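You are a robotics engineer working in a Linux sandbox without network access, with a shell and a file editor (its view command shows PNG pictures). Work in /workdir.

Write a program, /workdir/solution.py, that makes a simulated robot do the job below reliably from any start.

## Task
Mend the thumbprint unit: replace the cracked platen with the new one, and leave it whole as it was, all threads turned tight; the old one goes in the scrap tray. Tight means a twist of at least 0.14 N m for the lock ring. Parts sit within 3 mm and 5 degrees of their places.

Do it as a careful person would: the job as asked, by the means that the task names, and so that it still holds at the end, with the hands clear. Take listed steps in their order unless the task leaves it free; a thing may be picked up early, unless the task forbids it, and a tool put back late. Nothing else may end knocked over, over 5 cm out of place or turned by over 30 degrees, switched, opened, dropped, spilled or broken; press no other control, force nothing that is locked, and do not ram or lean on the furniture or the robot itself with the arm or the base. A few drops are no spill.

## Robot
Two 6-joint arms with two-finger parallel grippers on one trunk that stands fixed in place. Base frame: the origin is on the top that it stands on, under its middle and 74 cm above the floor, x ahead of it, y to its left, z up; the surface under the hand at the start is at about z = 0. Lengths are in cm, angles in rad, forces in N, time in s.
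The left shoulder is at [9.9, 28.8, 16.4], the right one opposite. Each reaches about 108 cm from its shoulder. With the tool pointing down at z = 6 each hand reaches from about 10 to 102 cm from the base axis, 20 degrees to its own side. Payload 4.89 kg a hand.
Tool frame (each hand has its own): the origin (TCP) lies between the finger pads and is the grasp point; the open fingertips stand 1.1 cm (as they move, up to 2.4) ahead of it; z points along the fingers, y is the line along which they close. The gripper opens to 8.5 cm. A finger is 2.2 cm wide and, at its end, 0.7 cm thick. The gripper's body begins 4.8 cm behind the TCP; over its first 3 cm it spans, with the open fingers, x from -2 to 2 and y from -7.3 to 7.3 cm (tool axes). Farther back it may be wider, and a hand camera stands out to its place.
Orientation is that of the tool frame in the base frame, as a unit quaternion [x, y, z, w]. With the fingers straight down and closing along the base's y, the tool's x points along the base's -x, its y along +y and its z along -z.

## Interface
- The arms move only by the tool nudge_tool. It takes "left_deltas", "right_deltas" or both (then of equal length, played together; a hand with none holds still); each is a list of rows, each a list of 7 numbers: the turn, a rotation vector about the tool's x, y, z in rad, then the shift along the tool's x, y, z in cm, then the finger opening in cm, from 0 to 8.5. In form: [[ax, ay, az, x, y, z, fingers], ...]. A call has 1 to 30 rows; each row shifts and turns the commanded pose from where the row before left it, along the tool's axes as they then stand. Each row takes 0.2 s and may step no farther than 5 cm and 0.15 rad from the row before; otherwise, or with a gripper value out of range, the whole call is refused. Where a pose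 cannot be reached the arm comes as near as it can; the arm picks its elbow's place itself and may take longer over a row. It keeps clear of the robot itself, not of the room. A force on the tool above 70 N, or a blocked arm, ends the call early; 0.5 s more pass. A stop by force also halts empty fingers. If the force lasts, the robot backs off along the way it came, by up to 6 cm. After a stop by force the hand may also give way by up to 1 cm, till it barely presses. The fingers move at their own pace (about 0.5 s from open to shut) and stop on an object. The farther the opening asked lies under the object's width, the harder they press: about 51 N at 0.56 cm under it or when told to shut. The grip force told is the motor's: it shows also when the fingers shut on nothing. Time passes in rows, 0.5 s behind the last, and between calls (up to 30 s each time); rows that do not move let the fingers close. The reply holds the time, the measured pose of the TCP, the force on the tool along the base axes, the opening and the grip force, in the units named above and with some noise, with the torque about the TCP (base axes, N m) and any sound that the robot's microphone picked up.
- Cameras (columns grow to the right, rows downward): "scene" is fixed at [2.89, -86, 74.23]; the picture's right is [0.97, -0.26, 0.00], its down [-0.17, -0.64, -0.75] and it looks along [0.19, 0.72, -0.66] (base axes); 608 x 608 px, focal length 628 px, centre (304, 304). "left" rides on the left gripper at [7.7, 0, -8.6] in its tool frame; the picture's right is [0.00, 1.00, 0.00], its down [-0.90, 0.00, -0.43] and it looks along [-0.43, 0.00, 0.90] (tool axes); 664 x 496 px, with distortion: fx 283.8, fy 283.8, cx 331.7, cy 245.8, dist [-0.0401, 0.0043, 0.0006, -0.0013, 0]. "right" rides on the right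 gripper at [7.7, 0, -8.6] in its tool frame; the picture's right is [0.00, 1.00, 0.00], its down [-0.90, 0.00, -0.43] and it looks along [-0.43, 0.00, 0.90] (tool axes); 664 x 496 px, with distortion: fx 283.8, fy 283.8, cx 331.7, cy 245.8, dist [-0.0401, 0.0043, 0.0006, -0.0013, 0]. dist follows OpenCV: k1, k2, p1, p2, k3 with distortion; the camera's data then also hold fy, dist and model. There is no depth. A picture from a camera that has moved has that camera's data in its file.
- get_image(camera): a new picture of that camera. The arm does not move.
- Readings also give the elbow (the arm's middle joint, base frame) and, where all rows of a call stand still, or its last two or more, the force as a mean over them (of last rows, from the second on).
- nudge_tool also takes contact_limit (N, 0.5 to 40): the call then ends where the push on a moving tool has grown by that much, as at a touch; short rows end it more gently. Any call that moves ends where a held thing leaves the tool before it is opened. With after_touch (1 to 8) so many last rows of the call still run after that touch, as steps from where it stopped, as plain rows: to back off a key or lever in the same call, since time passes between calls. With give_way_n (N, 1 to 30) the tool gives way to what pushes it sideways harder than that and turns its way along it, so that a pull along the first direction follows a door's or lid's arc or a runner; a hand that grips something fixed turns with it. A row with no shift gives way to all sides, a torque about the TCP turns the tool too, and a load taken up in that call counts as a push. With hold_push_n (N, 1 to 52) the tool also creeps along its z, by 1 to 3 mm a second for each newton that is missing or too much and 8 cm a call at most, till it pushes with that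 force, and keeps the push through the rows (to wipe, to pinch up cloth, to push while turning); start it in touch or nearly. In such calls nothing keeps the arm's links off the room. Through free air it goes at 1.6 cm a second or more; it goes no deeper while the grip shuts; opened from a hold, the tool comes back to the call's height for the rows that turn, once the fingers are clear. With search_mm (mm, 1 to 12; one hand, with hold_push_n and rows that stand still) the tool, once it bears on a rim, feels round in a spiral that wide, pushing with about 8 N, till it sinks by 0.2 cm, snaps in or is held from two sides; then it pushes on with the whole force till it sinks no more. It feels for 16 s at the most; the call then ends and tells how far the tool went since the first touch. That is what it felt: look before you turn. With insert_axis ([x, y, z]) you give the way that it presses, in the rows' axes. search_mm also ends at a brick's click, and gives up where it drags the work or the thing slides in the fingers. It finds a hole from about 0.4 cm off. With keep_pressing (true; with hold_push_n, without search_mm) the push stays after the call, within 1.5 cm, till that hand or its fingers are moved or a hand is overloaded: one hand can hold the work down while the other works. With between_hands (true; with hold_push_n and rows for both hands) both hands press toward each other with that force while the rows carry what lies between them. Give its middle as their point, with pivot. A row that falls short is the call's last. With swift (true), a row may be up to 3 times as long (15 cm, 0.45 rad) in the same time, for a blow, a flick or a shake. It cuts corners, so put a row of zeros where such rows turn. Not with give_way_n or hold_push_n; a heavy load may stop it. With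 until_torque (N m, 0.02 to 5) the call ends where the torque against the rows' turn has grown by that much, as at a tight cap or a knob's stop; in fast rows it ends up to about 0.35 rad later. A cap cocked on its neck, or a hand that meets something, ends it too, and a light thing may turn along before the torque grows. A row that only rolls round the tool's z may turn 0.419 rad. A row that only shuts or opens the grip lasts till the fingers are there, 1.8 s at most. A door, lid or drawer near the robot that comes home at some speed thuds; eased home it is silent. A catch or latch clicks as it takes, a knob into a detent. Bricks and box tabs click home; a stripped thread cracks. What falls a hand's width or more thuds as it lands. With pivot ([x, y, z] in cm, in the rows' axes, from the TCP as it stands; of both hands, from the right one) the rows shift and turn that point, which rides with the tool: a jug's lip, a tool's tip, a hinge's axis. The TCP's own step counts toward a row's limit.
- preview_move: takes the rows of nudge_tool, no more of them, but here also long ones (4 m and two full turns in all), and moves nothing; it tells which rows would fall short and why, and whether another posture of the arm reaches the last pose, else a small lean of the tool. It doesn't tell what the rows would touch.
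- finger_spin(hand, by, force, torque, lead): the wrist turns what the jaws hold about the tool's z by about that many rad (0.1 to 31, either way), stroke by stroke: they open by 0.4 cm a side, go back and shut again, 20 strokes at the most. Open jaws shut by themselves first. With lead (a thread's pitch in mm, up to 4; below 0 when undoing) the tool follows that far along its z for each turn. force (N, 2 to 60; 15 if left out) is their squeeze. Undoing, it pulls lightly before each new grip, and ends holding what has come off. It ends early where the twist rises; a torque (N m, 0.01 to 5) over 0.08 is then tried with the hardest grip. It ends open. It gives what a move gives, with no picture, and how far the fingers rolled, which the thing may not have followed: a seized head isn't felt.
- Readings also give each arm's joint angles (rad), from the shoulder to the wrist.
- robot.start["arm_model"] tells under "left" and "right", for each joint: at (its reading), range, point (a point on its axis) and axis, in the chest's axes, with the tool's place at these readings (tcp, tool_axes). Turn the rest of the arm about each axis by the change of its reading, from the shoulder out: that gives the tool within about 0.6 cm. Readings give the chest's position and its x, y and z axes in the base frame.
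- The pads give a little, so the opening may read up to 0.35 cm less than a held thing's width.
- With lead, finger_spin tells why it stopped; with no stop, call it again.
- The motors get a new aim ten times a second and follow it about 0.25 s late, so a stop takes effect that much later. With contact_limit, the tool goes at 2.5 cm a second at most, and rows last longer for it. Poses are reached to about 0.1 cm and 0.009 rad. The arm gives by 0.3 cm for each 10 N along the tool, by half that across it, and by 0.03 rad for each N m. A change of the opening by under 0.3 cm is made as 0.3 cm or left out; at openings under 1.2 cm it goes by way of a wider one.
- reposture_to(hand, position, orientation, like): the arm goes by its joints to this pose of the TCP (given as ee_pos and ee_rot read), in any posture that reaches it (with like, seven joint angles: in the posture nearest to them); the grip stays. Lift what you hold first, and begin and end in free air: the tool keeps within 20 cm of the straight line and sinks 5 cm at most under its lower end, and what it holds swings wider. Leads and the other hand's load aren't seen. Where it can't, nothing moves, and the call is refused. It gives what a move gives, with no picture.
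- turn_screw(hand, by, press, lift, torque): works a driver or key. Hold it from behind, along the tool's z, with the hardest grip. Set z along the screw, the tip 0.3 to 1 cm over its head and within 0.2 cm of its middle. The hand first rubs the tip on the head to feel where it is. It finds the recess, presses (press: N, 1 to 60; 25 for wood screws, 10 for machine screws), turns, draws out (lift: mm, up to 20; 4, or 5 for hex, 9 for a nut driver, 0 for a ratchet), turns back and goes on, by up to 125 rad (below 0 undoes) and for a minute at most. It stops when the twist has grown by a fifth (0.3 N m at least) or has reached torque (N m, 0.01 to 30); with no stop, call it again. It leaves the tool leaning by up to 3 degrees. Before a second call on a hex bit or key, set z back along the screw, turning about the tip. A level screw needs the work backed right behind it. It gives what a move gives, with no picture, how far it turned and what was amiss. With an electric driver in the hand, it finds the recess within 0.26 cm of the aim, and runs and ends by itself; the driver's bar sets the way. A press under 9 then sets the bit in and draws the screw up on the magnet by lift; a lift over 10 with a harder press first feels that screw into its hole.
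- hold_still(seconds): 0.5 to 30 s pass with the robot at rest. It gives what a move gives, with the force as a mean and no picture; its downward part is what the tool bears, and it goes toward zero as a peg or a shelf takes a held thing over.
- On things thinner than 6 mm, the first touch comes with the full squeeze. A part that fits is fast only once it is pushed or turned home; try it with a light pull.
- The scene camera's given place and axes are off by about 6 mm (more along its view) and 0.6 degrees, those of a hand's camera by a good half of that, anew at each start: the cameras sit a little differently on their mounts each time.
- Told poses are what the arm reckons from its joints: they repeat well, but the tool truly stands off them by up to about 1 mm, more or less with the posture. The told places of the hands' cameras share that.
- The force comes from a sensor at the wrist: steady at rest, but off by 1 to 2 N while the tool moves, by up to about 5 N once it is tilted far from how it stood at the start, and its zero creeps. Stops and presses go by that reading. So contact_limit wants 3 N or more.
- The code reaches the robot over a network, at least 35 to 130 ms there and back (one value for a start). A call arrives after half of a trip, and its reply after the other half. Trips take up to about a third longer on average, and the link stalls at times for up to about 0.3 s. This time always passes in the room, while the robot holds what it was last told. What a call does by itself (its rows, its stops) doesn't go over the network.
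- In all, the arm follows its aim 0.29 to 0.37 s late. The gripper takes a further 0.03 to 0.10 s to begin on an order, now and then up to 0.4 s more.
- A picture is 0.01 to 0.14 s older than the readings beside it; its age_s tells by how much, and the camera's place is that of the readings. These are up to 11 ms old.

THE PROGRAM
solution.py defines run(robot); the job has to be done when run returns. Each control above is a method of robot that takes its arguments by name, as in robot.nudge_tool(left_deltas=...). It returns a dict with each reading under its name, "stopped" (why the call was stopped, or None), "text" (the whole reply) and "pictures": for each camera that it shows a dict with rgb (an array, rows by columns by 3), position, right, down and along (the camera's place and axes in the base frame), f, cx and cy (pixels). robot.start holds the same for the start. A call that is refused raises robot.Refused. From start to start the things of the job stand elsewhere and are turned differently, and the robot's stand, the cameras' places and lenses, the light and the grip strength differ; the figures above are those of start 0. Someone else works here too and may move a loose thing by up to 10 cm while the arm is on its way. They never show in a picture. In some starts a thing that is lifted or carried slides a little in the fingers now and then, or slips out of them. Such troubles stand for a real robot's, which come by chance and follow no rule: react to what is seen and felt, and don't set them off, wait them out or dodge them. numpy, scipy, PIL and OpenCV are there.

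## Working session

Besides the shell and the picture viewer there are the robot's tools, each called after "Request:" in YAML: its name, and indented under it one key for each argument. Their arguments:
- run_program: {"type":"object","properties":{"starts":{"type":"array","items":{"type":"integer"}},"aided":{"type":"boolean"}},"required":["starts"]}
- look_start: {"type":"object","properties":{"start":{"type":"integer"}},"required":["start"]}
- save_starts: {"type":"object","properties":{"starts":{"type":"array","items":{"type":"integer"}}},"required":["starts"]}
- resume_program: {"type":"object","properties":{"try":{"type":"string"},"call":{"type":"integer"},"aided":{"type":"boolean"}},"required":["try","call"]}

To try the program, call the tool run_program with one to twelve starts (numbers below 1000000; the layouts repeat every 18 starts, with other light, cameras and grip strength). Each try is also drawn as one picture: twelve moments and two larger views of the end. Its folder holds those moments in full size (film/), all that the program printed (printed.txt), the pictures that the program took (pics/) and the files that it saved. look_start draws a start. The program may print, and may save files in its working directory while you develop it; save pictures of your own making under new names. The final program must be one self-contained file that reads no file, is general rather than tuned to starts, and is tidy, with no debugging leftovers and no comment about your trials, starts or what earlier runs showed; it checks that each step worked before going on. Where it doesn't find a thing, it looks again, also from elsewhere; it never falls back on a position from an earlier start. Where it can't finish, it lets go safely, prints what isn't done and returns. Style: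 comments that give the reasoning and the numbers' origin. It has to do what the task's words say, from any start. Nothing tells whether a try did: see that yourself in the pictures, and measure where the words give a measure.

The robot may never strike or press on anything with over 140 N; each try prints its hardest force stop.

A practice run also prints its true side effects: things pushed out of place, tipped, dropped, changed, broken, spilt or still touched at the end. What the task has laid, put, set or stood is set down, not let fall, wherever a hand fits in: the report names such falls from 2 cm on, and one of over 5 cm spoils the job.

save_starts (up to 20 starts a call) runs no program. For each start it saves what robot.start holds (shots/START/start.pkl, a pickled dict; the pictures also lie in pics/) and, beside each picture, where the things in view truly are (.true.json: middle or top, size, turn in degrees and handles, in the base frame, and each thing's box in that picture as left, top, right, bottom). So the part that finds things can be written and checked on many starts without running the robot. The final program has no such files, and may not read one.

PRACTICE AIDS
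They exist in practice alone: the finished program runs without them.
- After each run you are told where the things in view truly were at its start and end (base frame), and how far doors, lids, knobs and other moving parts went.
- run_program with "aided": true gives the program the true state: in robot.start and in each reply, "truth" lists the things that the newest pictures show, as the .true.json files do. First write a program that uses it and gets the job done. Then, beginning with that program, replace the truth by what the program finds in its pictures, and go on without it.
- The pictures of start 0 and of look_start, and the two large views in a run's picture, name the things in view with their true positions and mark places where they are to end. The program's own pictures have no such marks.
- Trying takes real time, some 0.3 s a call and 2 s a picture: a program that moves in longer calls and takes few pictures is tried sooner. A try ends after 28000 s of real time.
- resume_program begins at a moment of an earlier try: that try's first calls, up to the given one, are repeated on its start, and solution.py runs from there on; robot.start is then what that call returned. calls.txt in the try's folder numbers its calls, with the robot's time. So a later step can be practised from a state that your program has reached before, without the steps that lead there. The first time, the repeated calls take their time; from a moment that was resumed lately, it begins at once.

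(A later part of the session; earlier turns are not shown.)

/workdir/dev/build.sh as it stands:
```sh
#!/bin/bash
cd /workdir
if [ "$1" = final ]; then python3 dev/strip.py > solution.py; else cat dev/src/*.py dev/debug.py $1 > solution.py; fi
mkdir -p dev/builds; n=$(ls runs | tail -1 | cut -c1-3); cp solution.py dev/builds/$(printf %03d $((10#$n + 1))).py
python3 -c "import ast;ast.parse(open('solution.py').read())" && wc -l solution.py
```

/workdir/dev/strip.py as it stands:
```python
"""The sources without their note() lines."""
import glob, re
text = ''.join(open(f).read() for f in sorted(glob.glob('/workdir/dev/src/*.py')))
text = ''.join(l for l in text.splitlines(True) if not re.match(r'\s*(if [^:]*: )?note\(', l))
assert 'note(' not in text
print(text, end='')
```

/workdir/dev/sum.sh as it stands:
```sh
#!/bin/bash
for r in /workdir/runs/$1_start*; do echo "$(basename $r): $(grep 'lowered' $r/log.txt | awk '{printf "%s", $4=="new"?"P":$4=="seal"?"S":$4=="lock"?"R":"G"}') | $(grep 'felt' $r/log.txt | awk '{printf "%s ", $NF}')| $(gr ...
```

View /tmp/o.png

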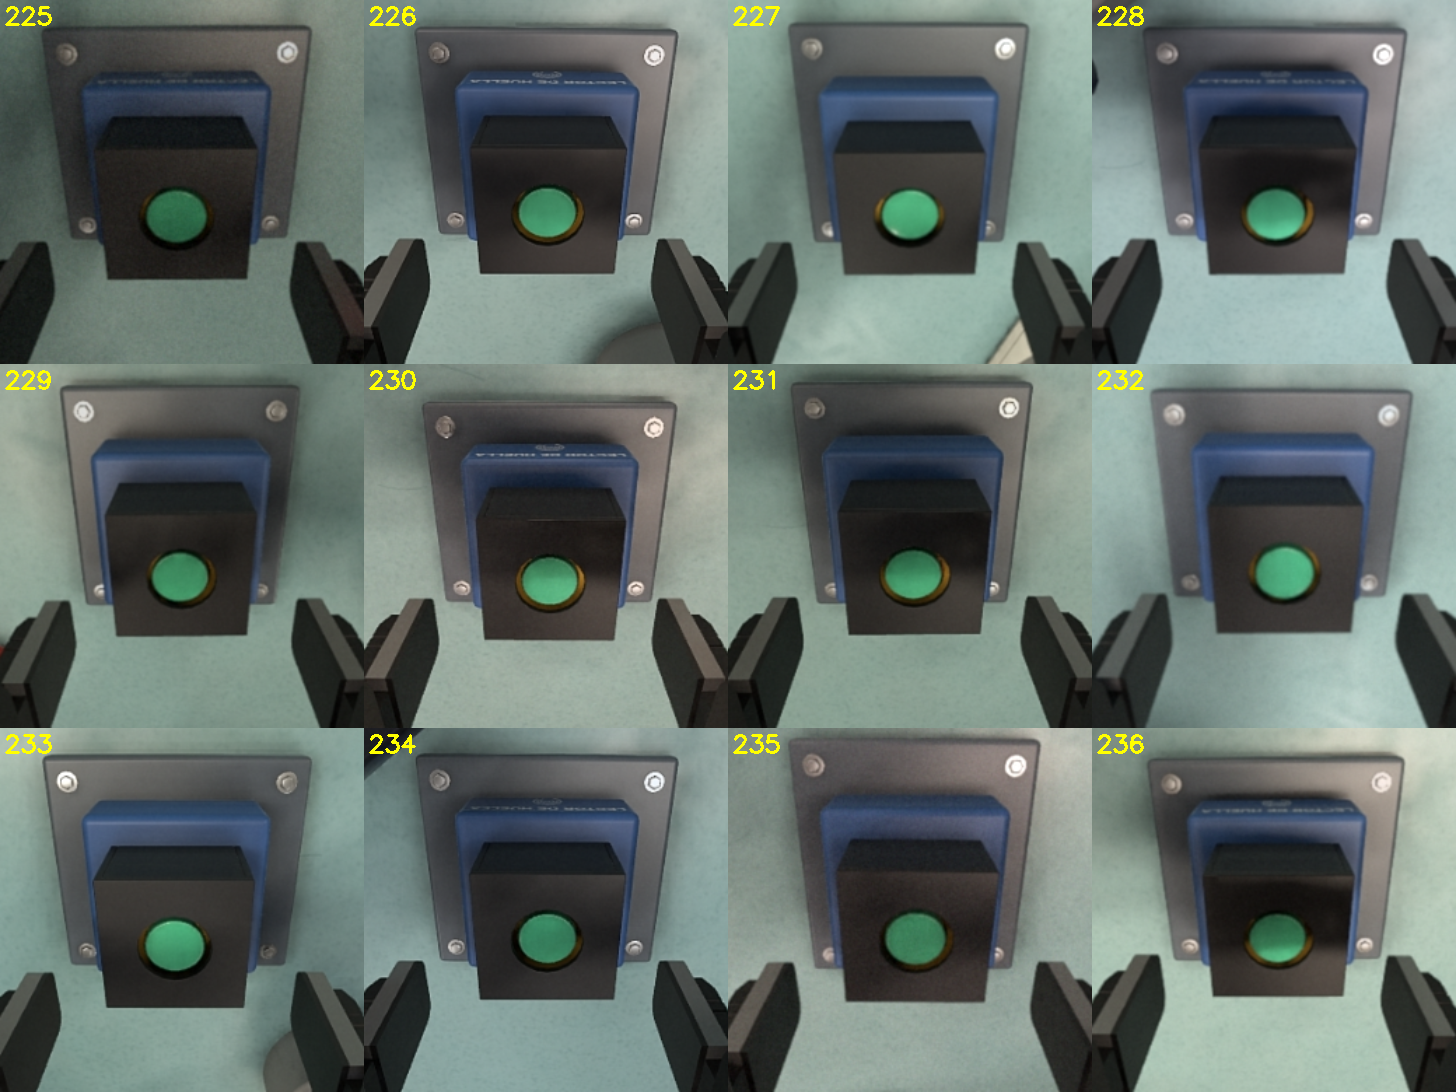

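View /workdir/runs/052_start233/film.png

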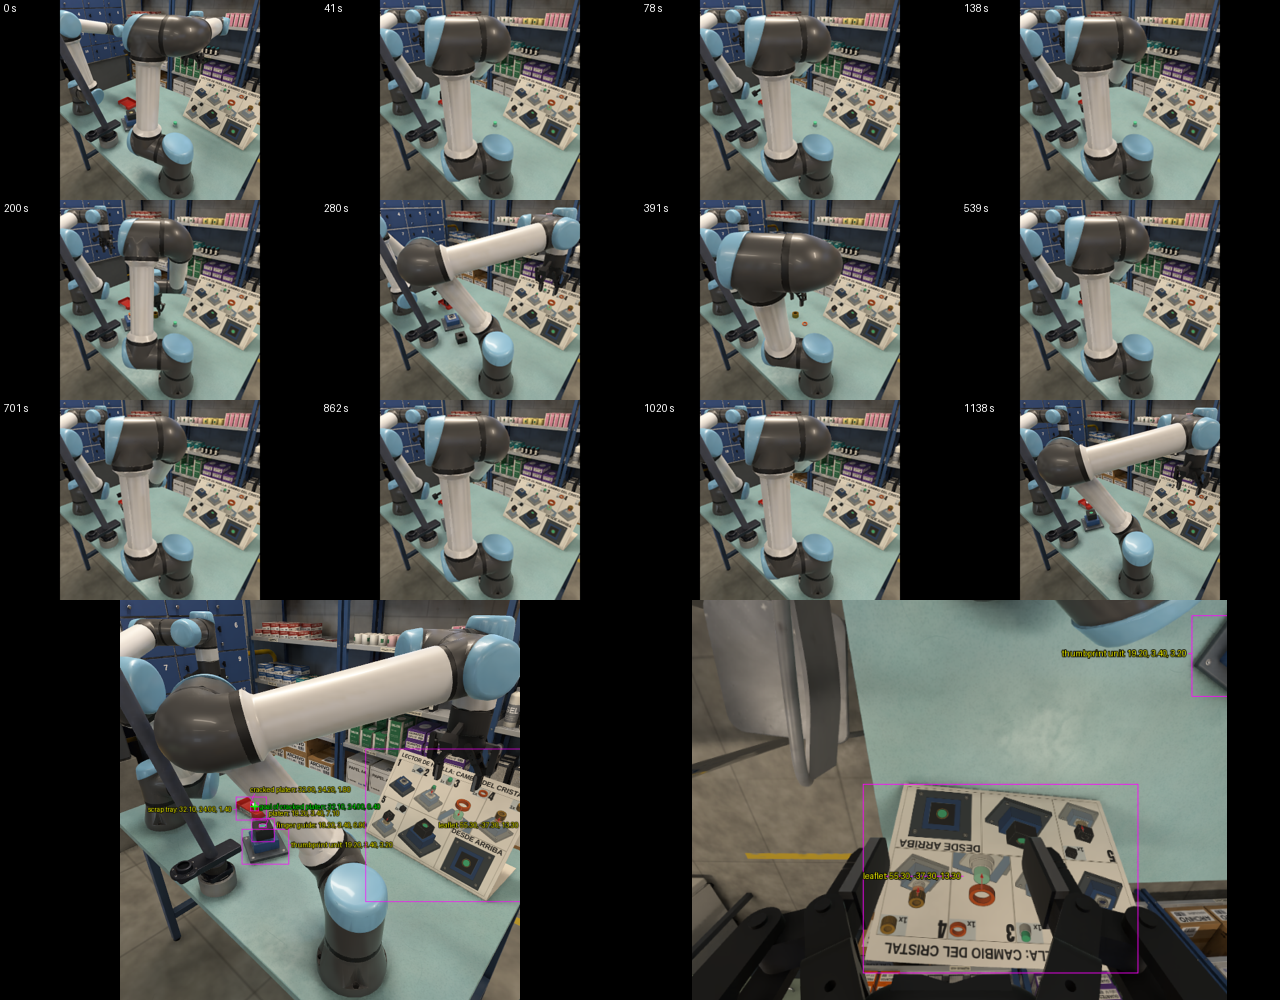

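```bash
cd /workdir && python3 - <<'EOF'
import glob, cv2, numpy as np, json
def row(d, sel):
    ims = []
    for f in sel:
        im = cv2.imread(f)[130:390, 202:462].copy()
        cv2.putText(im, d[-3:] + ':' + f.split('/')[-1][:3], (4, 20), 0, 0.6, (0, 255, 255), 2); ims.append(im)
    return np.hstack(ims + [ims[0] * 0] * (6 - len(ims)))
rows = []
for s in (226, 229, 232):
    d = f'runs/052_start{s}'
    fs = sorted(f for f in glob.glob(d + '/pics/*.png') if 'scene' not in f)
    # pictures whose centre has orange: the last ones before the ring goes on
    def orange(f):
        im = cv2.imread(f)[230:330, 282:382].astype(float); return ((im[..., 2] > 1.9 * im[..., 1]) & (im[..., 2] > 90)).sum()
    sel = [f for f in fs if orange(f) > 200]
    rows.append(row(d, sel[-6:]))
d = 'runs/052_start233'
fs = sorted(f for f in glob.glob(d + '/pics/*.png') if 'scene' not in f)
rows += [row(d, fs[-24:-18]), row(d, fs[-18:-12]), row(d, fs[-12:-6]), row(d, fs[-6:])]
cv2.imwrite('/tmp/o.png', np.vstack(rows))
EOF
```

```text
(no output)
```

View /tmp/o.png

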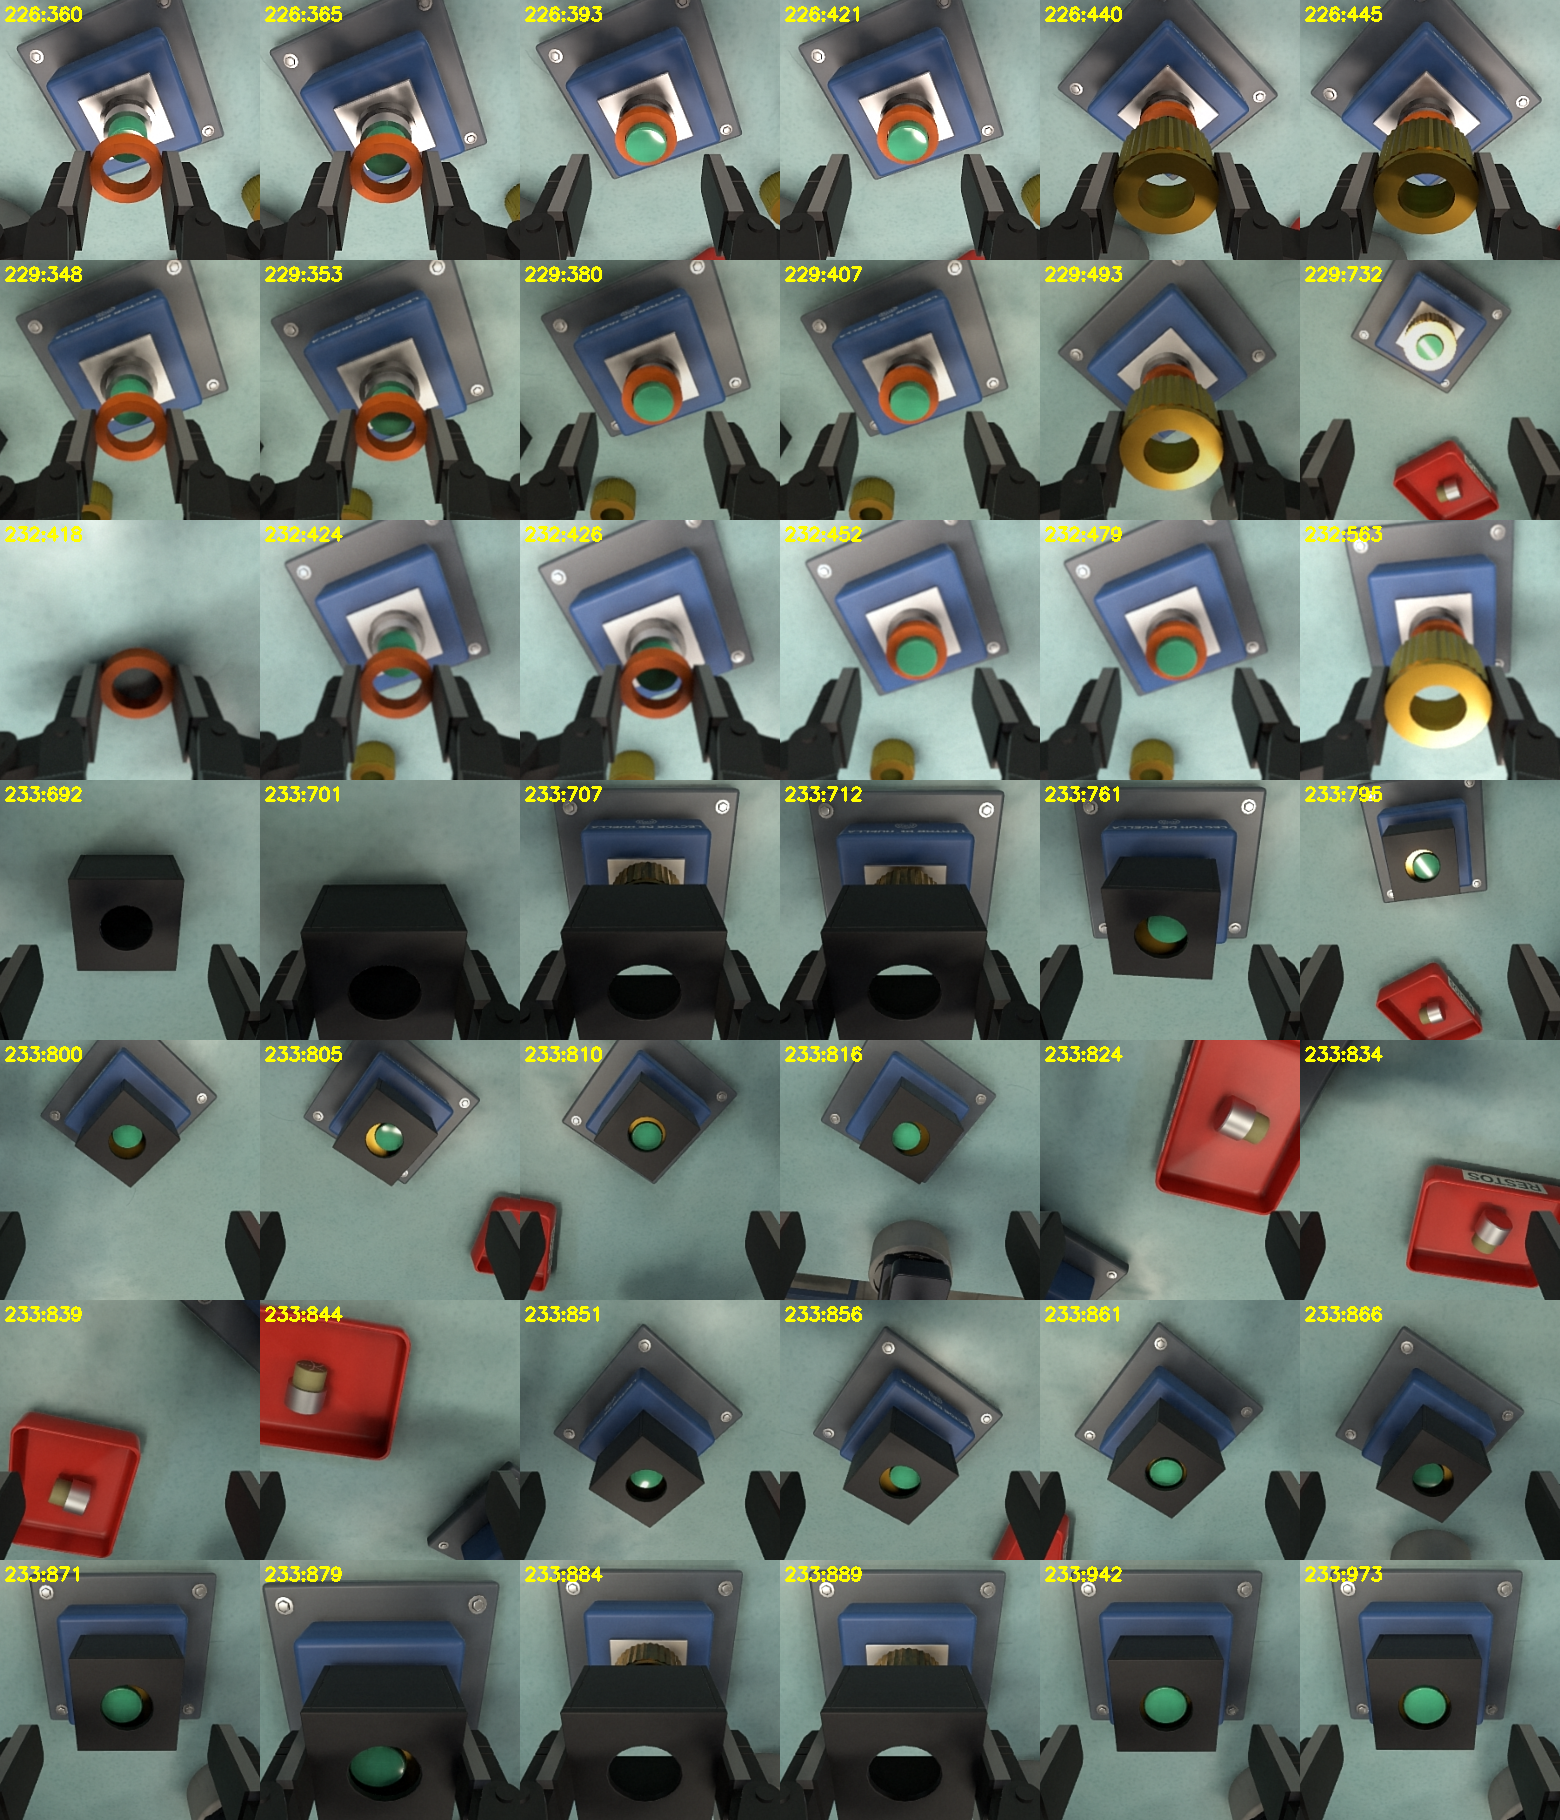

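```bash
cd /workdir && cp -r dev/src dev/old/src_052 && dev/build.sh
```

```text
1656 solution.py
```

Request:
run_program:
  starts: [233,178,179,180,181,182,183,184,185,186,187,188]
  aided: true

```text
start 233: the program ran to its end; ended at 925 s after 756 calls; force stops 0; side effects: none; picture: runs/053_start233/film.png
truly, at the start (base frame, cm): thumbprint unit middle [19.3, 3.5, 3.2], turned -115.0 degrees; platen middle [35.9, -18.2, 1.6], turned 66.0 degrees; finger guide middle [19.3, 3.5, 6.9], turned -115.0 degrees; cracked platen middle [19.3, 3.5, 7.1], turned -115.0 degrees; scrap tray top [32.0, 24.0, 0.4], turned -90.0 degrees; scrap tray middle [32.0, 24.0, 1.4], turned -90.0 degrees; leaflet middle [55.3, -37.3, 13.3], turned -96.0 degrees
truly, at the end (base frame, cm): thumbprint unit middle [19.2, 3.4, 3.2], turned -115.0 degrees; platen middle [19.2, 3.4, 7.1], turned 70.0 degrees; platen seal middle [19.1, 3.5, 7.7], turned -115.0 degrees; lock ring middle [19.2, 3.4, 7.0], turned -38.0 degrees; finger guide middle [19.2, 3.4, 6.9], turned -115.0 degrees; cracked platen middle [31.9, 24.1, 1.8], turned -100.0 degrees; scrap tray top [32.0, 24.0, 0.4], turned -90.0 degrees; leaflet middle [55.3, -37.3, 13.3], turned -96.0 degrees; scrap tray middle [32.0, 24.0, 1.4], turned -90.0 degrees
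Trouble: the lock ring slipped out of the fingers
The unit is mended.
time 925.3 calls 756 pics 76

start 178: the program ran to its end; ended at 940 s after 789 calls; force stops 0; side effects: none; picture: runs/053_start178/film.png
truly, at the start (base frame, cm): thumbprint unit middle [31.8, -10.6, 3.2], turned -6.0 degrees; platen middle [13.0, -10.9, 1.6], turned 151.0 degrees; lock ring middle [31.8, -10.6, 7.0], turned -6.0 degrees; finger guide middle [31.8, -10.6, 6.9], turned -6.0 degrees; cracked platen middle [31.8, -10.6, 7.1], turned -6.0 degrees; scrap tray top [27.0, 19.0, 0.4], turned -90.0 degrees; leaflet middle [56.3, -41.5, 13.3], turned -92.0 degrees; scrap tray middle [27.0, 19.0, 1.4], turned -90.0 degrees
truly, at the end (base frame, cm): thumbprint unit middle [31.7, -10.7, 3.2], turned -6.0 degrees; platen middle [31.7, -10.7, 7.1], turned 151.0 degrees; platen seal middle [31.7, -10.7, 7.7], turned -101.0 degrees; lock ring middle [31.7, -10.7, 7.0], turned 75.0 degrees; finger guide middle [31.7, -10.7, 6.9], turned -7.0 degrees; cracked platen middle [27.1, 18.9, 1.8], turned 67.0 degrees; scrap tray top [27.0, 19.0, 0.4], turned -90.0 degrees; leaflet middle [56.3, -41.5, 13.3], turned -92.0 degrees; scrap tray middle [27.0, 19.0, 1.4], turned -90.0 degrees
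Trouble: the seal sits +13 mm off its place
The unit is mended.
time 939.9 calls 789 pics 79

start 179: the program ran to its end; ended at 866 s after 723 calls; force stops 0; side effects: none; picture: runs/053_start179/film.png
truly, at the start (base frame, cm): thumbprint unit middle [19.3, 3.5, 3.2], turned -115.0 degrees; platen middle [35.9, -18.2, 1.6], turned 66.0 degrees; lock ring middle [19.3, 3.5, 7.0], turned -115.0 degrees; finger guide middle [19.3, 3.5, 6.9], turned -115.0 degrees; cracked platen middle [19.3, 3.5, 7.1], turned -115.0 degrees; scrap tray top [32.0, 24.0, 0.4], turned -90.0 degrees; leaflet middle [55.3, -37.3, 13.3], turned -96.0 degrees; scrap tray middle [32.0, 24.0, 1.4], turned -90.0 degrees
truly, at the end (base frame, cm): thumbprint unit middle [19.2, 3.4, 3.2], turned -115.0 degrees; platen middle [19.2, 3.4, 7.1], turned 58.0 degrees; platen seal middle [19.2, 3.4, 7.7], turned 132.0 degrees; lock ring middle [19.2, 3.4, 7.0], turned -19.0 degrees; finger guide middle [19.2, 3.4, 6.9], turned -116.0 degrees; cracked platen middle [32.0, 23.7, 1.8], turned -100.0 degrees; scrap tray top [32.0, 24.0, 0.4], turned -90.0 degrees; leaflet middle [55.3, -37.3, 13.3], turned -96.0 degrees; scrap tray middle [32.0, 24.0, 1.4], turned -90.0 degrees
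The unit is mended.
time 865.8 calls 723 pics 66

start 180: the program ran to its end; ended at 1115 s after 914 calls; force stops 0; side effects: none; picture: runs/053_start180/film.png
truly, at the start (base frame, cm): thumbprint unit middle [15.6, 0.4, 3.2], turned -126.0 degrees; platen middle [24.9, -15.1, 1.6], turned -26.0 degrees; lock ring middle [15.6, 0.4, 7.0], turned -126.0 degrees; finger guide middle [15.6, 0.4, 6.9], turned -126.0 degrees; cracked platen middle [15.6, 0.4, 7.1], turned -126.0 degrees; scrap tray top [22.0, 29.0, 0.4], turned -90.0 degrees; leaflet middle [50.8, -33.1, 13.3], turned -89.0 degrees
truly, at the end (base frame, cm): thumbprint unit middle [15.5, 0.3, 3.2], turned -126.0 degrees; platen middle [15.5, 0.3, 7.1], turned -43.0 degrees; platen seal middle [15.4, 0.4, 7.7], turned 118.0 degrees; lock ring middle [15.5, 0.3, 7.0], turned -28.0 degrees; finger guide middle [15.5, 0.3, 6.9], turned -126.0 degrees; cracked platen middle [22.1, 29.0, 1.8], turned 46.0 degrees; scrap tray top [22.0, 29.0, 0.4], turned -90.0 degrees; leaflet middle [50.8, -33.1, 13.3], turned -89.0 degrees; scrap tray middle [22.0, 29.0, 1.4], turned -90.0 degrees
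Trouble: the finger guide sits +4 mm off its place
The unit is mended.
time 1115.0 calls 914 pics 85

start 181: the program ran to its end; ended at 888 s after 704 calls; force stops 0; side effects: none; picture: runs/053_start181/film.png
truly, at the start (base frame, cm): thumbprint unit middle [24.0, -4.5, 3.2], turned -31.0 degrees; platen middle [35.2, -17.4, 1.6], turned -25.0 degrees; lock ring middle [24.0, -4.5, 7.0], turned -31.0 degrees; finger guide middle [24.0, -4.5, 6.9], turned -31.0 degrees; cracked platen middle [24.0, -4.5, 7.1], turned -31.0 degrees; scrap tray top [27.0, 19.0, 0.4], turned -90.0 degrees; leaflet middle [49.1, -36.3, 13.3], turned -89.0 degrees; scrap tray middle [27.0, 19.0, 1.4], turned -90.0 degrees
truly, at the end (base frame, cm): thumbprint unit middle [23.9, -4.6, 3.2], turned -31.0 degrees; platen middle [23.8, -4.5, 7.1], turned -21.0 degrees; platen seal middle [23.8, -4.5, 7.7], turned -162.0 degrees; lock ring middle [23.9, -4.6, 7.0], turned 73.0 degrees; finger guide middle [23.9, -4.6, 6.9], turned -31.0 degrees; cracked platen middle [27.2, 18.8, 1.8], turned -113.0 degrees; scrap tray top [27.0, 19.0, 0.4], turned -90.0 degrees; leaflet middle [49.1, -36.3, 13.3], turned -89.0 degrees
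The unit is mended.
time 887.6 calls 704 pics 67

start 182: the program ran to its end; ended at 901 s after 706 calls; force stops 0; side effects: none; picture: runs/053_start182/film.png
truly, at the start (base frame, cm): thumbprint unit middle [22.3, -5.1, 3.2], turned -98.0 degrees; platen middle [35.9, -18.4, 1.6], turned -102.0 degrees; finger guide middle [22.3, -5.1, 6.9], turned -98.0 degrees; cracked platen middle [22.3, -5.1, 7.1], turned -98.0 degrees; scrap tray top [17.0, 19.0, 0.4], turned -90.0 degrees; leaflet middle [42.6, -44.8, 13.3], turned -99.0 degrees
truly, at the end (base frame, cm): thumbprint unit middle [22.1, -5.4, 3.2], turned -97.0 degrees; platen middle [22.1, -5.4, 7.1], turned -87.0 degrees; lock ring middle [22.1, -5.4, 7.0], turned -48.0 degrees; finger guide middle [22.1, -5.4, 6.9], turned -97.0 degrees; cracked platen middle [16.0, 19.2, 1.8], turned -11.0 degrees; scrap tray top [17.0, 19.0, 0.4], turned -90.0 degrees; leaflet middle [42.6, -44.8, 13.3], turned -99.0 degrees
The unit is mended.
time 901.3 calls 706 pics 66

start 183: the program ran to its end; ended at 830 s after 679 calls; force stops 0; side effects: none; picture: runs/053_start183/film.png
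truly, at the start (base frame, cm): thumbprint unit middle [25.0, -8.9, 3.2], turned -135.0 degrees; platen middle [26.5, -26.2, 1.6], turned -70.0 degrees; finger guide middle [25.0, -8.9, 6.9], turned -135.0 degrees; cracked platen middle [25.0, -8.9, 7.1], turned -135.0 degrees; leaflet middle [50.3, -31.5, 13.3], turned -78.0 degrees
truly, at the end (base frame, cm): thumbprint unit middle [24.9, -9.0, 3.2], turned -135.0 degrees; platen middle [24.9, -9.1, 7.1], turned -87.0 degrees; platen seal middle [24.9, -9.0, 7.7], turned 135.0 degrees; lock ring middle [24.9, -9.0, 7.0], turned -38.0 degrees; finger guide middle [24.9, -9.0, 6.9], turned -136.0 degrees; cracked platen middle [27.0, 18.7, 1.8], turned -113.0 degrees; scrap tray top [27.0, 19.0, 0.4], turned -90.0 degrees; leaflet middle [50.3, -31.5, 13.3], turned -78.0 degrees; scrap tray middle [27.0, 19.0, 1.4], turned -90.0 degrees
The unit is mended.
time 830.1 calls 679 pics 65

start 184: the program ran to its end; ended at 889 s after 732 calls; force stops 0; side effects: none; picture: runs/053_start184/film.png
truly, at the start (base frame, cm): thumbprint unit middle [24.0, 1.8, 3.2], turned -72.0 degrees; platen middle [11.7, -16.5, 1.6], turned -145.0 degrees; lock ring middle [24.0, 1.8, 7.0], turned -72.0 degrees; finger guide middle [24.0, 1.8, 6.9], turned -72.0 degrees; cracked platen middle [24.0, 1.8, 7.1], turned -72.0 degrees; scrap tray top [27.0, 24.0, 0.4], turned -90.0 degrees; leaflet middle [53.1, -32.1, 13.3], turned -94.0 degrees; scrap tray middle [27.0, 24.0, 1.4], turned -90.0 degrees
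truly, at the end (base frame, cm): thumbprint unit middle [24.0, 1.8, 3.2], turned -73.0 degrees; platen middle [24.1, 1.8, 7.1], turned -142.0 degrees; platen seal middle [24.1, 1.8, 7.7], turned 158.0 degrees; lock ring middle [24.0, 1.8, 7.0], turned -28.0 degrees; finger guide middle [24.0, 1.8, 6.9], turned -73.0 degrees; cracked platen middle [27.4, 23.9, 1.8], turned -103.0 degrees; scrap tray top [27.0, 24.0, 0.4], turned -90.0 degrees; leaflet middle [53.1, -32.1, 13.3], turned -94.0 degrees; scrap tray middle [27.0, 24.0, 1.4], turned -90.0 degrees
Trouble: the finger guide is not where it was
The unit is mended.
time 889.1 calls 732 pics 75

start 185: the program ran to its end; ended at 930 s after 716 calls; force stops 0; side effects: none; picture: runs/053_start185/film.png
truly, at the start (base frame, cm): thumbprint unit middle [21.6, 2.3, 3.2], turned -150.0 degrees; platen middle [21.1, -15.6, 1.6], turned 133.0 degrees; lock ring middle [21.6, 2.3, 7.0], turned -150.0 degrees; finger guide middle [21.6, 2.3, 6.9], turned -150.0 degrees; cracked platen middle [21.6, 2.3, 7.1], turned -150.0 degrees; scrap tray top [32.0, 24.0, 0.4], turned -90.0 degrees; leaflet middle [56.0, -33.8, 13.3], turned -102.0 degrees; scrap tray middle [32.0, 24.0, 1.4], turned -90.0 degrees
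truly, at the end (base frame, cm): thumbprint unit middle [21.6, 2.2, 3.2], turned -150.0 degrees; platen middle [21.5, 2.2, 7.1], turned 135.0 degrees; platen seal middle [21.6, 2.2, 7.7], turned 118.0 degrees; lock ring middle [21.6, 2.2, 7.0], turned -97.0 degrees; finger guide middle [21.6, 2.2, 6.9], turned -150.0 degrees; cracked platen middle [32.3, 24.2, 1.8], turned -100.0 degrees; scrap tray top [32.0, 24.0, 0.4], turned -90.0 degrees; leaflet middle [56.0, -33.8, 13.3], turned -102.0 degrees; scrap tray middle [32.0, 24.0, 1.4], turned -90.0 degrees
The unit is mended.
time 930.1 calls 716 pics 66

start 186: the program ran to its end; ended at 946 s after 732 calls; force stops 0; side effects: none; picture: runs/053_start186/film.png
truly, at the start (base frame, cm): thumbprint unit middle [28.9, -5.0, 3.2], turned -95.0 degrees; platen middle [13.8, -11.8, 1.6], turned 175.0 degrees; finger guide middle [28.9, -5.0, 6.9], turned -95.0 degrees; cracked platen middle [28.9, -5.0, 7.1], turned -95.0 degrees; scrap tray top [22.0, 14.0, 0.4], turned -90.0 degrees; leaflet middle [44.9, -45.7, 13.3], turned -101.0 degrees; scrap tray middle [22.0, 14.0, 1.4], turned -90.0 degrees
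truly, at the end (base frame, cm): thumbprint unit middle [28.7, -5.1, 3.2], turned -96.0 degrees; platen middle [28.7, -5.1, 7.1], turned 176.0 degrees; lock ring middle [28.7, -5.1, 7.0], turned -21.0 degrees; finger guide middle [28.7, -5.1, 6.9], turned -96.0 degrees; cracked platen middle [22.5, 14.2, 1.8], turned -125.0 degrees; scrap tray top [22.0, 14.0, 0.4], turned -90.0 degrees; leaflet middle [44.9, -45.7, 13.3], turned -101.0 degrees
The unit is mended.
time 945.6 calls 732 pics 69

start 187: the program ran to its end; ended at 997 s after 758 calls; force stops 0; side effects: none; picture: runs/053_start187/film.png
truly, at the start (base frame, cm): thumbprint unit middle [9.9, -14.6, 3.2], turned -48.0 degrees; platen middle [28.2, -4.9, 1.6], turned -170.0 degrees; finger guide middle [9.9, -14.6, 6.9], turned -48.0 degrees; cracked platen middle [9.9, -14.6, 7.1], turned -48.0 degrees; scrap tray top [22.0, 14.0, 0.4], turned -90.0 degrees; leaflet middle [39.2, -36.5, 13.3], turned -106.0 degrees; scrap tray middle [22.0, 14.0, 1.4], turned -90.0 degrees
truly, at the end (base frame, cm): thumbprint unit middle [9.7, -14.8, 3.2], turned -49.0 degrees; platen middle [9.7, -14.8, 7.1], turned -148.0 degrees; platen seal middle [9.7, -14.8, 7.7], turned -161.0 degrees; lock ring middle [9.7, -14.8, 7.0], turned 53.0 degrees; finger guide middle [9.7, -14.8, 6.9], turned -49.0 degrees; cracked platen middle [22.0, 14.3, 1.8], turned -125.0 degrees; scrap tray top [22.0, 14.0, 0.4], turned -90.0 degrees; leaflet middle [39.2, -36.5, 13.3], turned -106.0 degrees
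Trouble: the new platen is not where it was
The unit is mended.
time 996.5 calls 758 pics 75

start 188: the program ran to its end; ended at 846 s after 708 calls; force stops 0; side effects: none; picture: runs/053_start188/film.png
truly, at the start (base frame, cm): thumbprint unit middle [17.4, -5.8, 3.2], turned -73.0 degrees; platen middle [32.5, -3.1, 1.6], turned -110.0 degrees; finger guide middle [17.4, -5.8, 6.9], turned -73.0 degrees; cracked platen middle [17.4, -5.8, 7.1], turned -73.0 degrees; scrap tray top [27.0, 19.0, 0.4], turned -90.0 degrees; leaflet middle [41.8, -35.8, 13.3], turned -85.0 degrees; scrap tray middle [27.0, 19.0, 1.4], turned -90.0 degrees
truly, at the end (base frame, cm): thumbprint unit middle [17.3, -5.9, 3.2], turned -73.0 degrees; platen middle [17.4, -5.9, 7.1], turned -109.0 degrees; platen seal middle [17.4, -6.0, 7.7], turned 174.0 degrees; lock ring middle [17.3, -5.9, 7.0], turned -20.0 degrees; finger guide middle [17.3, -5.9, 6.9], turned -73.0 degrees; cracked platen middle [26.9, 18.5, 1.8], turned -113.0 degrees; scrap tray top [27.0, 19.0, 0.4], turned -90.0 degrees; leaflet middle [41.8, -35.8, 13.3], turned -85.0 degrees; scrap tray middle [27.0, 19.0, 1.4], turned -90.0 degrees
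The unit is mended.
time 846.2 calls 708 pics 66
```

```bash
cd /workdir && dev/sum.sh 053; sed -n '/STEP put in the finger guide/,/TROUBLE/p' runs/053_start180/log.txt | cut -c1-230; echo; sed -n '/STEP put in the seal/,/TROUBLE/p' runs/053_start178/log.txt | cut -c1-230
```

```text
053_start178: PSSRG | 0.01 1.28 -0.03 -0.08 0.1 | -0.24 | 0.23 | pulls 8 | pop snap 
053_start179: PSRRRG | 0.01 -0.03 -0.06 0.09 | -0.07 | 0.24 | pulls 8 | pop snap 
053_start180: PSRGG | 0.04 -0.02 -0.07 0.46 0.1 | 0.41 -0.07 | 0.23 | pulls 9 | pop snap 
053_start181: PSRG | 0.08 0.06 -0.01 0.16 | -0.03 | 0.23 | pulls 11 | pop snap pop snap 
053_start182: PSRG | 0.04 -0.0 -0.04 0.1 | -0.04 | 0.23 | pulls 8 | pop snap 
053_start183: PSRG | 0.02 -0.04 -0.07 0.09 | -0.14 | 0.23 | pulls 8 | pop snap 
053_start184: PSRG | 0.02 -0.03 -0.08 0.08 | -0.09 | 0.23 | pulls 8 | pop snap 
053_start185: PSRG | -0.01 -0.02 -0.08 0.06 | -0.28 | 0.24 | pulls 8 | pop snap 
053_start186: PSRRRRRRG | 0.04 -0.0 -0.05 0.09 | -0.07 | 0.25 | pulls 8 | pop snap 
053_start187: PSRRG | 0.07 -0.01 -0.04 0.11 | -0.07 | 0.23 | pulls 8 | pop snap 
053_start188: PSRRG | 0.05 -0.01 -0.05 0.1 | -0.06 | 0.23 | pulls 8 | pop snap 
053_start233: PSRG | 0.02 -0.02 -0.08 0.08 | -0.24 | 0.23 | pulls 9 | pop thud snap 
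 736.0 c594 STEP put in the finger guide
 736.0 c595 chose 20 [31.95 -3.    3.4 ] -0.63 0.0
 739.8 c599   v059 r [31.92 -3.08  7.84] -0.63 unit15.5,0.3,0.0/y-126 plat15.5,0.3,5.5 seal15.4,0.4,7.3 ring15.5,0.3,5.6 guid31.9,-2.9,0.0/y-126 old22.1,29.0,0.0/t90 tray22.0,29.0,0.0
 739.8 c599 see finger guide [31.95 -2.97] 53.93 1.78 [0.97]
 750.1 c606 closed finger guide 5.47 [0.2 0.6 0. ]
 750.1 c607   v060 r [31.91 -2.93  3.45] -0.63 unit15.5,0.3,0.0/y-126 plat15.5,0.3,5.5 seal15.4,0.4,7.3 ring15.5,0.3,5.6 guid31.9,-2.9,0.0/y-126 old22.1,29.0,0.0/t90 tray22.0,29.0,0.0
 750.1 c607 held finger guide [-0.02 -0.   -0.  ] -0.22
 751.5 c608 pull 0.02 [-0.1   0.1  -1.   -0.01  0.   -0.01]
 756.4 c610 chose 3 [15.47  0.33  8.45] -0.63 0.0
 759.3 c613   v061 r [15.51  0.2  13.68] -0.63 unit15.5,0.3,0.0/y-126 plat15.5,0.3,5.5 seal15.4,0.4,7.3 ring15.5,0.3,5.6 guid15.5,0.2,9.8/y-126 old22.1,29.0,0.0/t90 tray22.0,29.0,0.0
 759.3 c613 held finger guide [-0.   -0.    0.45] -0.22
 759.3 c613 see unit [15.52  0.31] 53.75 1.87 [1.0]
 759.3 c613 line [-0.05  0.14 -0.68]
 764.1 c618   v062 r [15.42  0.33 12.98] -0.63 unit15.5,0.3,0.0/y-126 plat15.5,0.3,5.5 seal15.4,0.4,7.3 ring15.5,0.3,5.6 guid15.4,0.3,9.1/y-126 old22.1,29.0,0.0/t90 tray22.0,29.0,0.0
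 764.1 c618 held finger guide [0. 0. 0.] -0.22
 764.1 c618 see unit [15.52  0.31] 53.83 1.87 [1.0]
 764.1 c618 line [0.05 0.01 0.02]
 815.6 c665 pressed [-0.02  0.01  0.64] [-1.2  -0.2   6.   -0.2  -0.05 -0.03]
 815.6 c665 lowered finger guide [0. 0. 0.] [15.42  0.27  5.49]
 819.2 c669   v063 r [15.38  0.32 12.99] -0.62 unit15.5,0.3,0.0/y-126 plat15.5,0.3,5.5 seal15.4,0.4,7.3 ring15.5,0.3,5.6 guid15.2,0.3,5.2/t5/y-125 old22.1,29.0,0.0/t90 tray22.0,29.0,0.0
 819.2 c669 see unit [15.52  0.29] 53.82 1.87 [1.0]
 831.3 c680 pressed [-0.01  0.03  0.86] [ 1.2   0.8   3.    0.04 -0.06  0.01]
 831.3 c680 felt finger guide 0.46
 843.9 c691 pressed [0.01 0.03 1.01] [-1.8  -1.6  51.4  -0.31  0.15  0.  ]
 843.9 c691 home finger guide 0.41
 849.5 c695 TROUBLE the finger guide sits +4 mm off its place

 365.1 c285 STEP put in the seal
 365.1 c286 chose 99 [ 36.07 -27.     2.52] -0.01 0.0
 369.2 c290   v039 r [ 36.06 -26.97   4.82] -0.01 unit31.7,-10.7,0.0/y-6 plat31.8,-10.6,5.5 seal36.0,-27.0,0.0 ring18.0,-1.0,0.0 guid48.1,-5.9,0.0/y-6 old27.1,18.9,0.2/t90 tray27.0,19.0,0.0
 369.2 c290 see seal [ 36.03 -27.03] 91.11 1.65 [1.0]
 378.2 c297 closed seal 3.41 [-0.2  0.2  0.1]
 378.2 c298   v040 r [ 35.99 -27.06   2.6 ] 0.02 unit31.7,-10.7,0.0/y-6 plat31.8,-10.6,5.5 seal36.0,-27.1,0.0 ring18.0,-1.0,0.0 guid48.1,-5.9,0.0/y-6 old27.1,18.9,0.2/t90 tray27.0,19.0,0.0
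 378.2 c298 held seal [-0.01 -0.01  0.  ] -0.11
 379.7 c299 pull 0.02 [-0.4   0.4  -0.5  -0.07 -0.07 -0.02]
 384.3 c301 chose 14 [ 31.65 -10.67   9.9 ] -0.1 0.0
 387.2 c304   v041 r [ 31.7  -10.66  12.78] -0.1 unit31.7,-10.7,0.0/y-6 plat31.8,-10.6,5.5 seal31.8,-10.7,10.2 ring18.0,-1.0,0.0 guid48.1,-5.9,0.0/y-6 old27.1,18.9,0.2/t90 tray27.0,19.0,0.0
 387.2 c304 held seal [ 0. -0.  0.] -0.11
 387.2 c304 see unit [ 31.47 -10.66] 173.78 1.61 [0.74, 0.75]
 387.2 c304 line [-0.3   0.02 -1.08]
 389.5 c306   v042 r [ 31.4  -10.63  11.7 ] -0.1 unit31.7,-10.7,0.0/y-6 plat31.8,-10.6,5.5 seal31.4,-10.6,9.1 ring18.0,-1.0,0.0 guid48.1,-5.9,0.0/y-6 old27.1,18.9,0.2/t90 tray27.0,19.0,0.0
 389.5 c306 held seal [-0.  0.  0.] -0.11
 389.5 c306 see unit [ 31.48 -10.68] 173.69 1.6 [0.75, 0.74]
 389.5 c306 line [ 0.03 -0.03  0.  ]
 409.9 c324 pressed [-0.03  0.    0.92] [-3.9   0.5  28.    0.03  0.01  0.  ]
 409.9 c324 lowered seal [0. 0. 0.] [ 31.42 -10.71   8.07]
 415.2 c329   v043 r [ 31.26 -10.65  13.05] -0.1 unit31.7,-10.7,0.0/y-6 plat31.7,-10.7,5.5 seal31.4,-10.6,7.3/t35 ring18.0,-1.0,0.0 guid48.1,-5.9,0.0/y-6 old27.1,18.9,0.2/t90 tray27.0,19.0,0.0
 415.2 c329 see unit [ 31.48 -10.67] 173.69 1.59 [0.74, 0.74]
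 426.9 c339 pressed [0.   0.05 1.68] [ 0.1  -0.5   5.8  -0.08  0.04 -0.01]
 426.9 c339 felt seal 1.28
 430.2 c342 TROUBLE the seal sits +13 mm off its place
```

```bash
cd /workdir && for r in 035 036 048 049; do dev/sum.sh $r; done | cut -c1-110; grep -h "lowered finger" runs/0{35,36,48,49,53}_*/log.txt | awk '{print $NF}' | tr -d ']' | sort -n | uniq -c | tr '\n' ';'
```

```text
035_start124: PSRG | 0.05 -0.01 -0.06 0.12 | -0.07 | 0.25 | pulls 14 | pop snap 
035_start136: PSRG | 0.0 -0.04 -0.07 0.09 | -0.08 | 0.25 | pulls 14 | pop snap 
035_start137: PSRRRRRRRRG | 0.0 -0.04 -0.08 0.07 | -0.09 | 0.25 | pulls 16 | pop snap 
035_start138: PSRG | 0.02 -0.02 -0.05 0.08 | -0.09 | 0.25 | pulls 14 | pop snap 
035_start139: PSRG | 0.04 -0.02 -0.06 0.09 | -0.07 | 0.25 | pulls 18 | pop thud, snap 
035_start140: PSRRG | 0.0 -0.04 -0.08 0.06 | -0.22 | 0.25 | pulls 16 | pop thud snap 
035_start141: PSRRRRRRRRRRRRRRRRRG | 0.01 -0.01 -0.06 0.08 | -0.07 | 0.25 | pulls 18 | pop snap 
035_start142: PSRRG | 0.0 -0.03 -0.1 0.08 | -0.07 | 0.25 | pulls 14 | pop snap 
035_start143: PSRG | 0.04 -0.01 -0.05 0.13 | -0.04 | 0.48 | pulls 14 | pop snap 
035_start144: PSRG | 0.02 -0.01 -0.09 0.08 | -0.33 | 0.25 | pulls 20 | pop snap pop snap 
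035_start145: PSRRRRRG | 0.0 -0.06 -0.09 0.07 | -0.12 | 0.26 | pulls 14 | pop snap 
035_start146: PSRRRRG | 0.02 -0.04 -0.07 0.1 | -0.09 | 0.24 | pulls 14 | pop snap 
036_start147: PSRG | 0.06 0.02 -0.02 0.15 | -0.02 | 0.23 | pulls 22 | pop snap 
036_start148: PSRG | 0.0 -0.05 -0.08 0.06 | -0.09 | 0.23 | pulls 16 | pop thud snap 
036_start149: PSRRG | 0.04 -0.02 -0.05 0.1 | -0.04 | 0.23 | pulls 14 | pop snap 
036_start150: PSR | 0.06 0.02 -0.03 | | 0.23 | pulls 26 | pop thud 
036_start151: PSRG | 0.02 -0.03 -0.06 0.09 | -0.08 | 0.24 | pulls 24 | pop thud thud, snap 
036_start152: PSRG | 0.01 -0.03 -0.06 0.11 | -0.08 | 0.23 | pulls 22 | pop thud snap 
036_start153: PSRG | 0.02 -0.0 -0.08 0.09 | -0.07 | 0.23 | pulls 24 | pop snap 
036_start154: PSRRR | 0.0 -0.07 -0.08 | | 0.24 | pulls 24 | pop thud 
036_start155: PSRRG | 0.02 -0.02 -0.05 0.1 | -0.06 | 0.24 | pulls 28 | pop thud snap 
036_start156: PSRG | 0.02 -0.0 -0.06 0.07 | -0.07 | 0.23 | pulls 14 | pop snap 
036_start157: PSRRG | 0.0 -0.02 -0.09 0.07 | -0.09 | 0.23 | pulls 18 | pop thud, snap 
036_start158: PSRG | 0.03 -0.0 -0.04 0.1 | -0.07 | 0.24 | pulls 20 | pop thud, thud thud snap 
048_start10:  | | |  | pulls 2 | pop 
048_start103:  | | |  | pulls 2 | pop 
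048_start116:  | | |  | pulls 2 | pop 
048_start118:  | | |  | pulls 10 | pop snap 
048_start124:  | | |  | pulls 2 | pop 
048_start129:  | | |  | pulls 2 | pop 
048_start144:  | | |  | pulls 1 | pop 
048_start150:  | | |  | pulls 2 | pop 
048_start154:  | | |  | pulls 1 | pop 
048_start155:  | | |  | pulls 2 | pop 
048_start210:  | | |  | pulls 2 | pop 
048_start9:  | | |  | pulls 2 | pop 
049_start10:  | | |  | pulls 2 | pop 
049_start116:  | | |  | pulls 2 | pop 
049_start118:  | | |  | pulls 5 | pop snap pop 
049_start129:  | | |  | pulls 2 | pop 
049_start144:  | | |  | pulls 2 | pop 
049_start160:  | | |  | pulls 2 | pop 
049_start161:  | | |  | pulls 2 | pop 
049_start162:  | | |  | pulls 2 | pop 
049_start163:  | | |  | pulls 2 | pop 
049_start164:  | | |  | pulls 2 | pop 
049_start165:  | | |  | pulls 2 | pop 
049_start9:  | | |  | pulls 2 | pop 
      3 ;      4 5.11;      8 5.12;      5 5.13;      6 5.14;      3 5.15;      3 5.16;      1 5.49;      1 5.51;      1 5.52;
```

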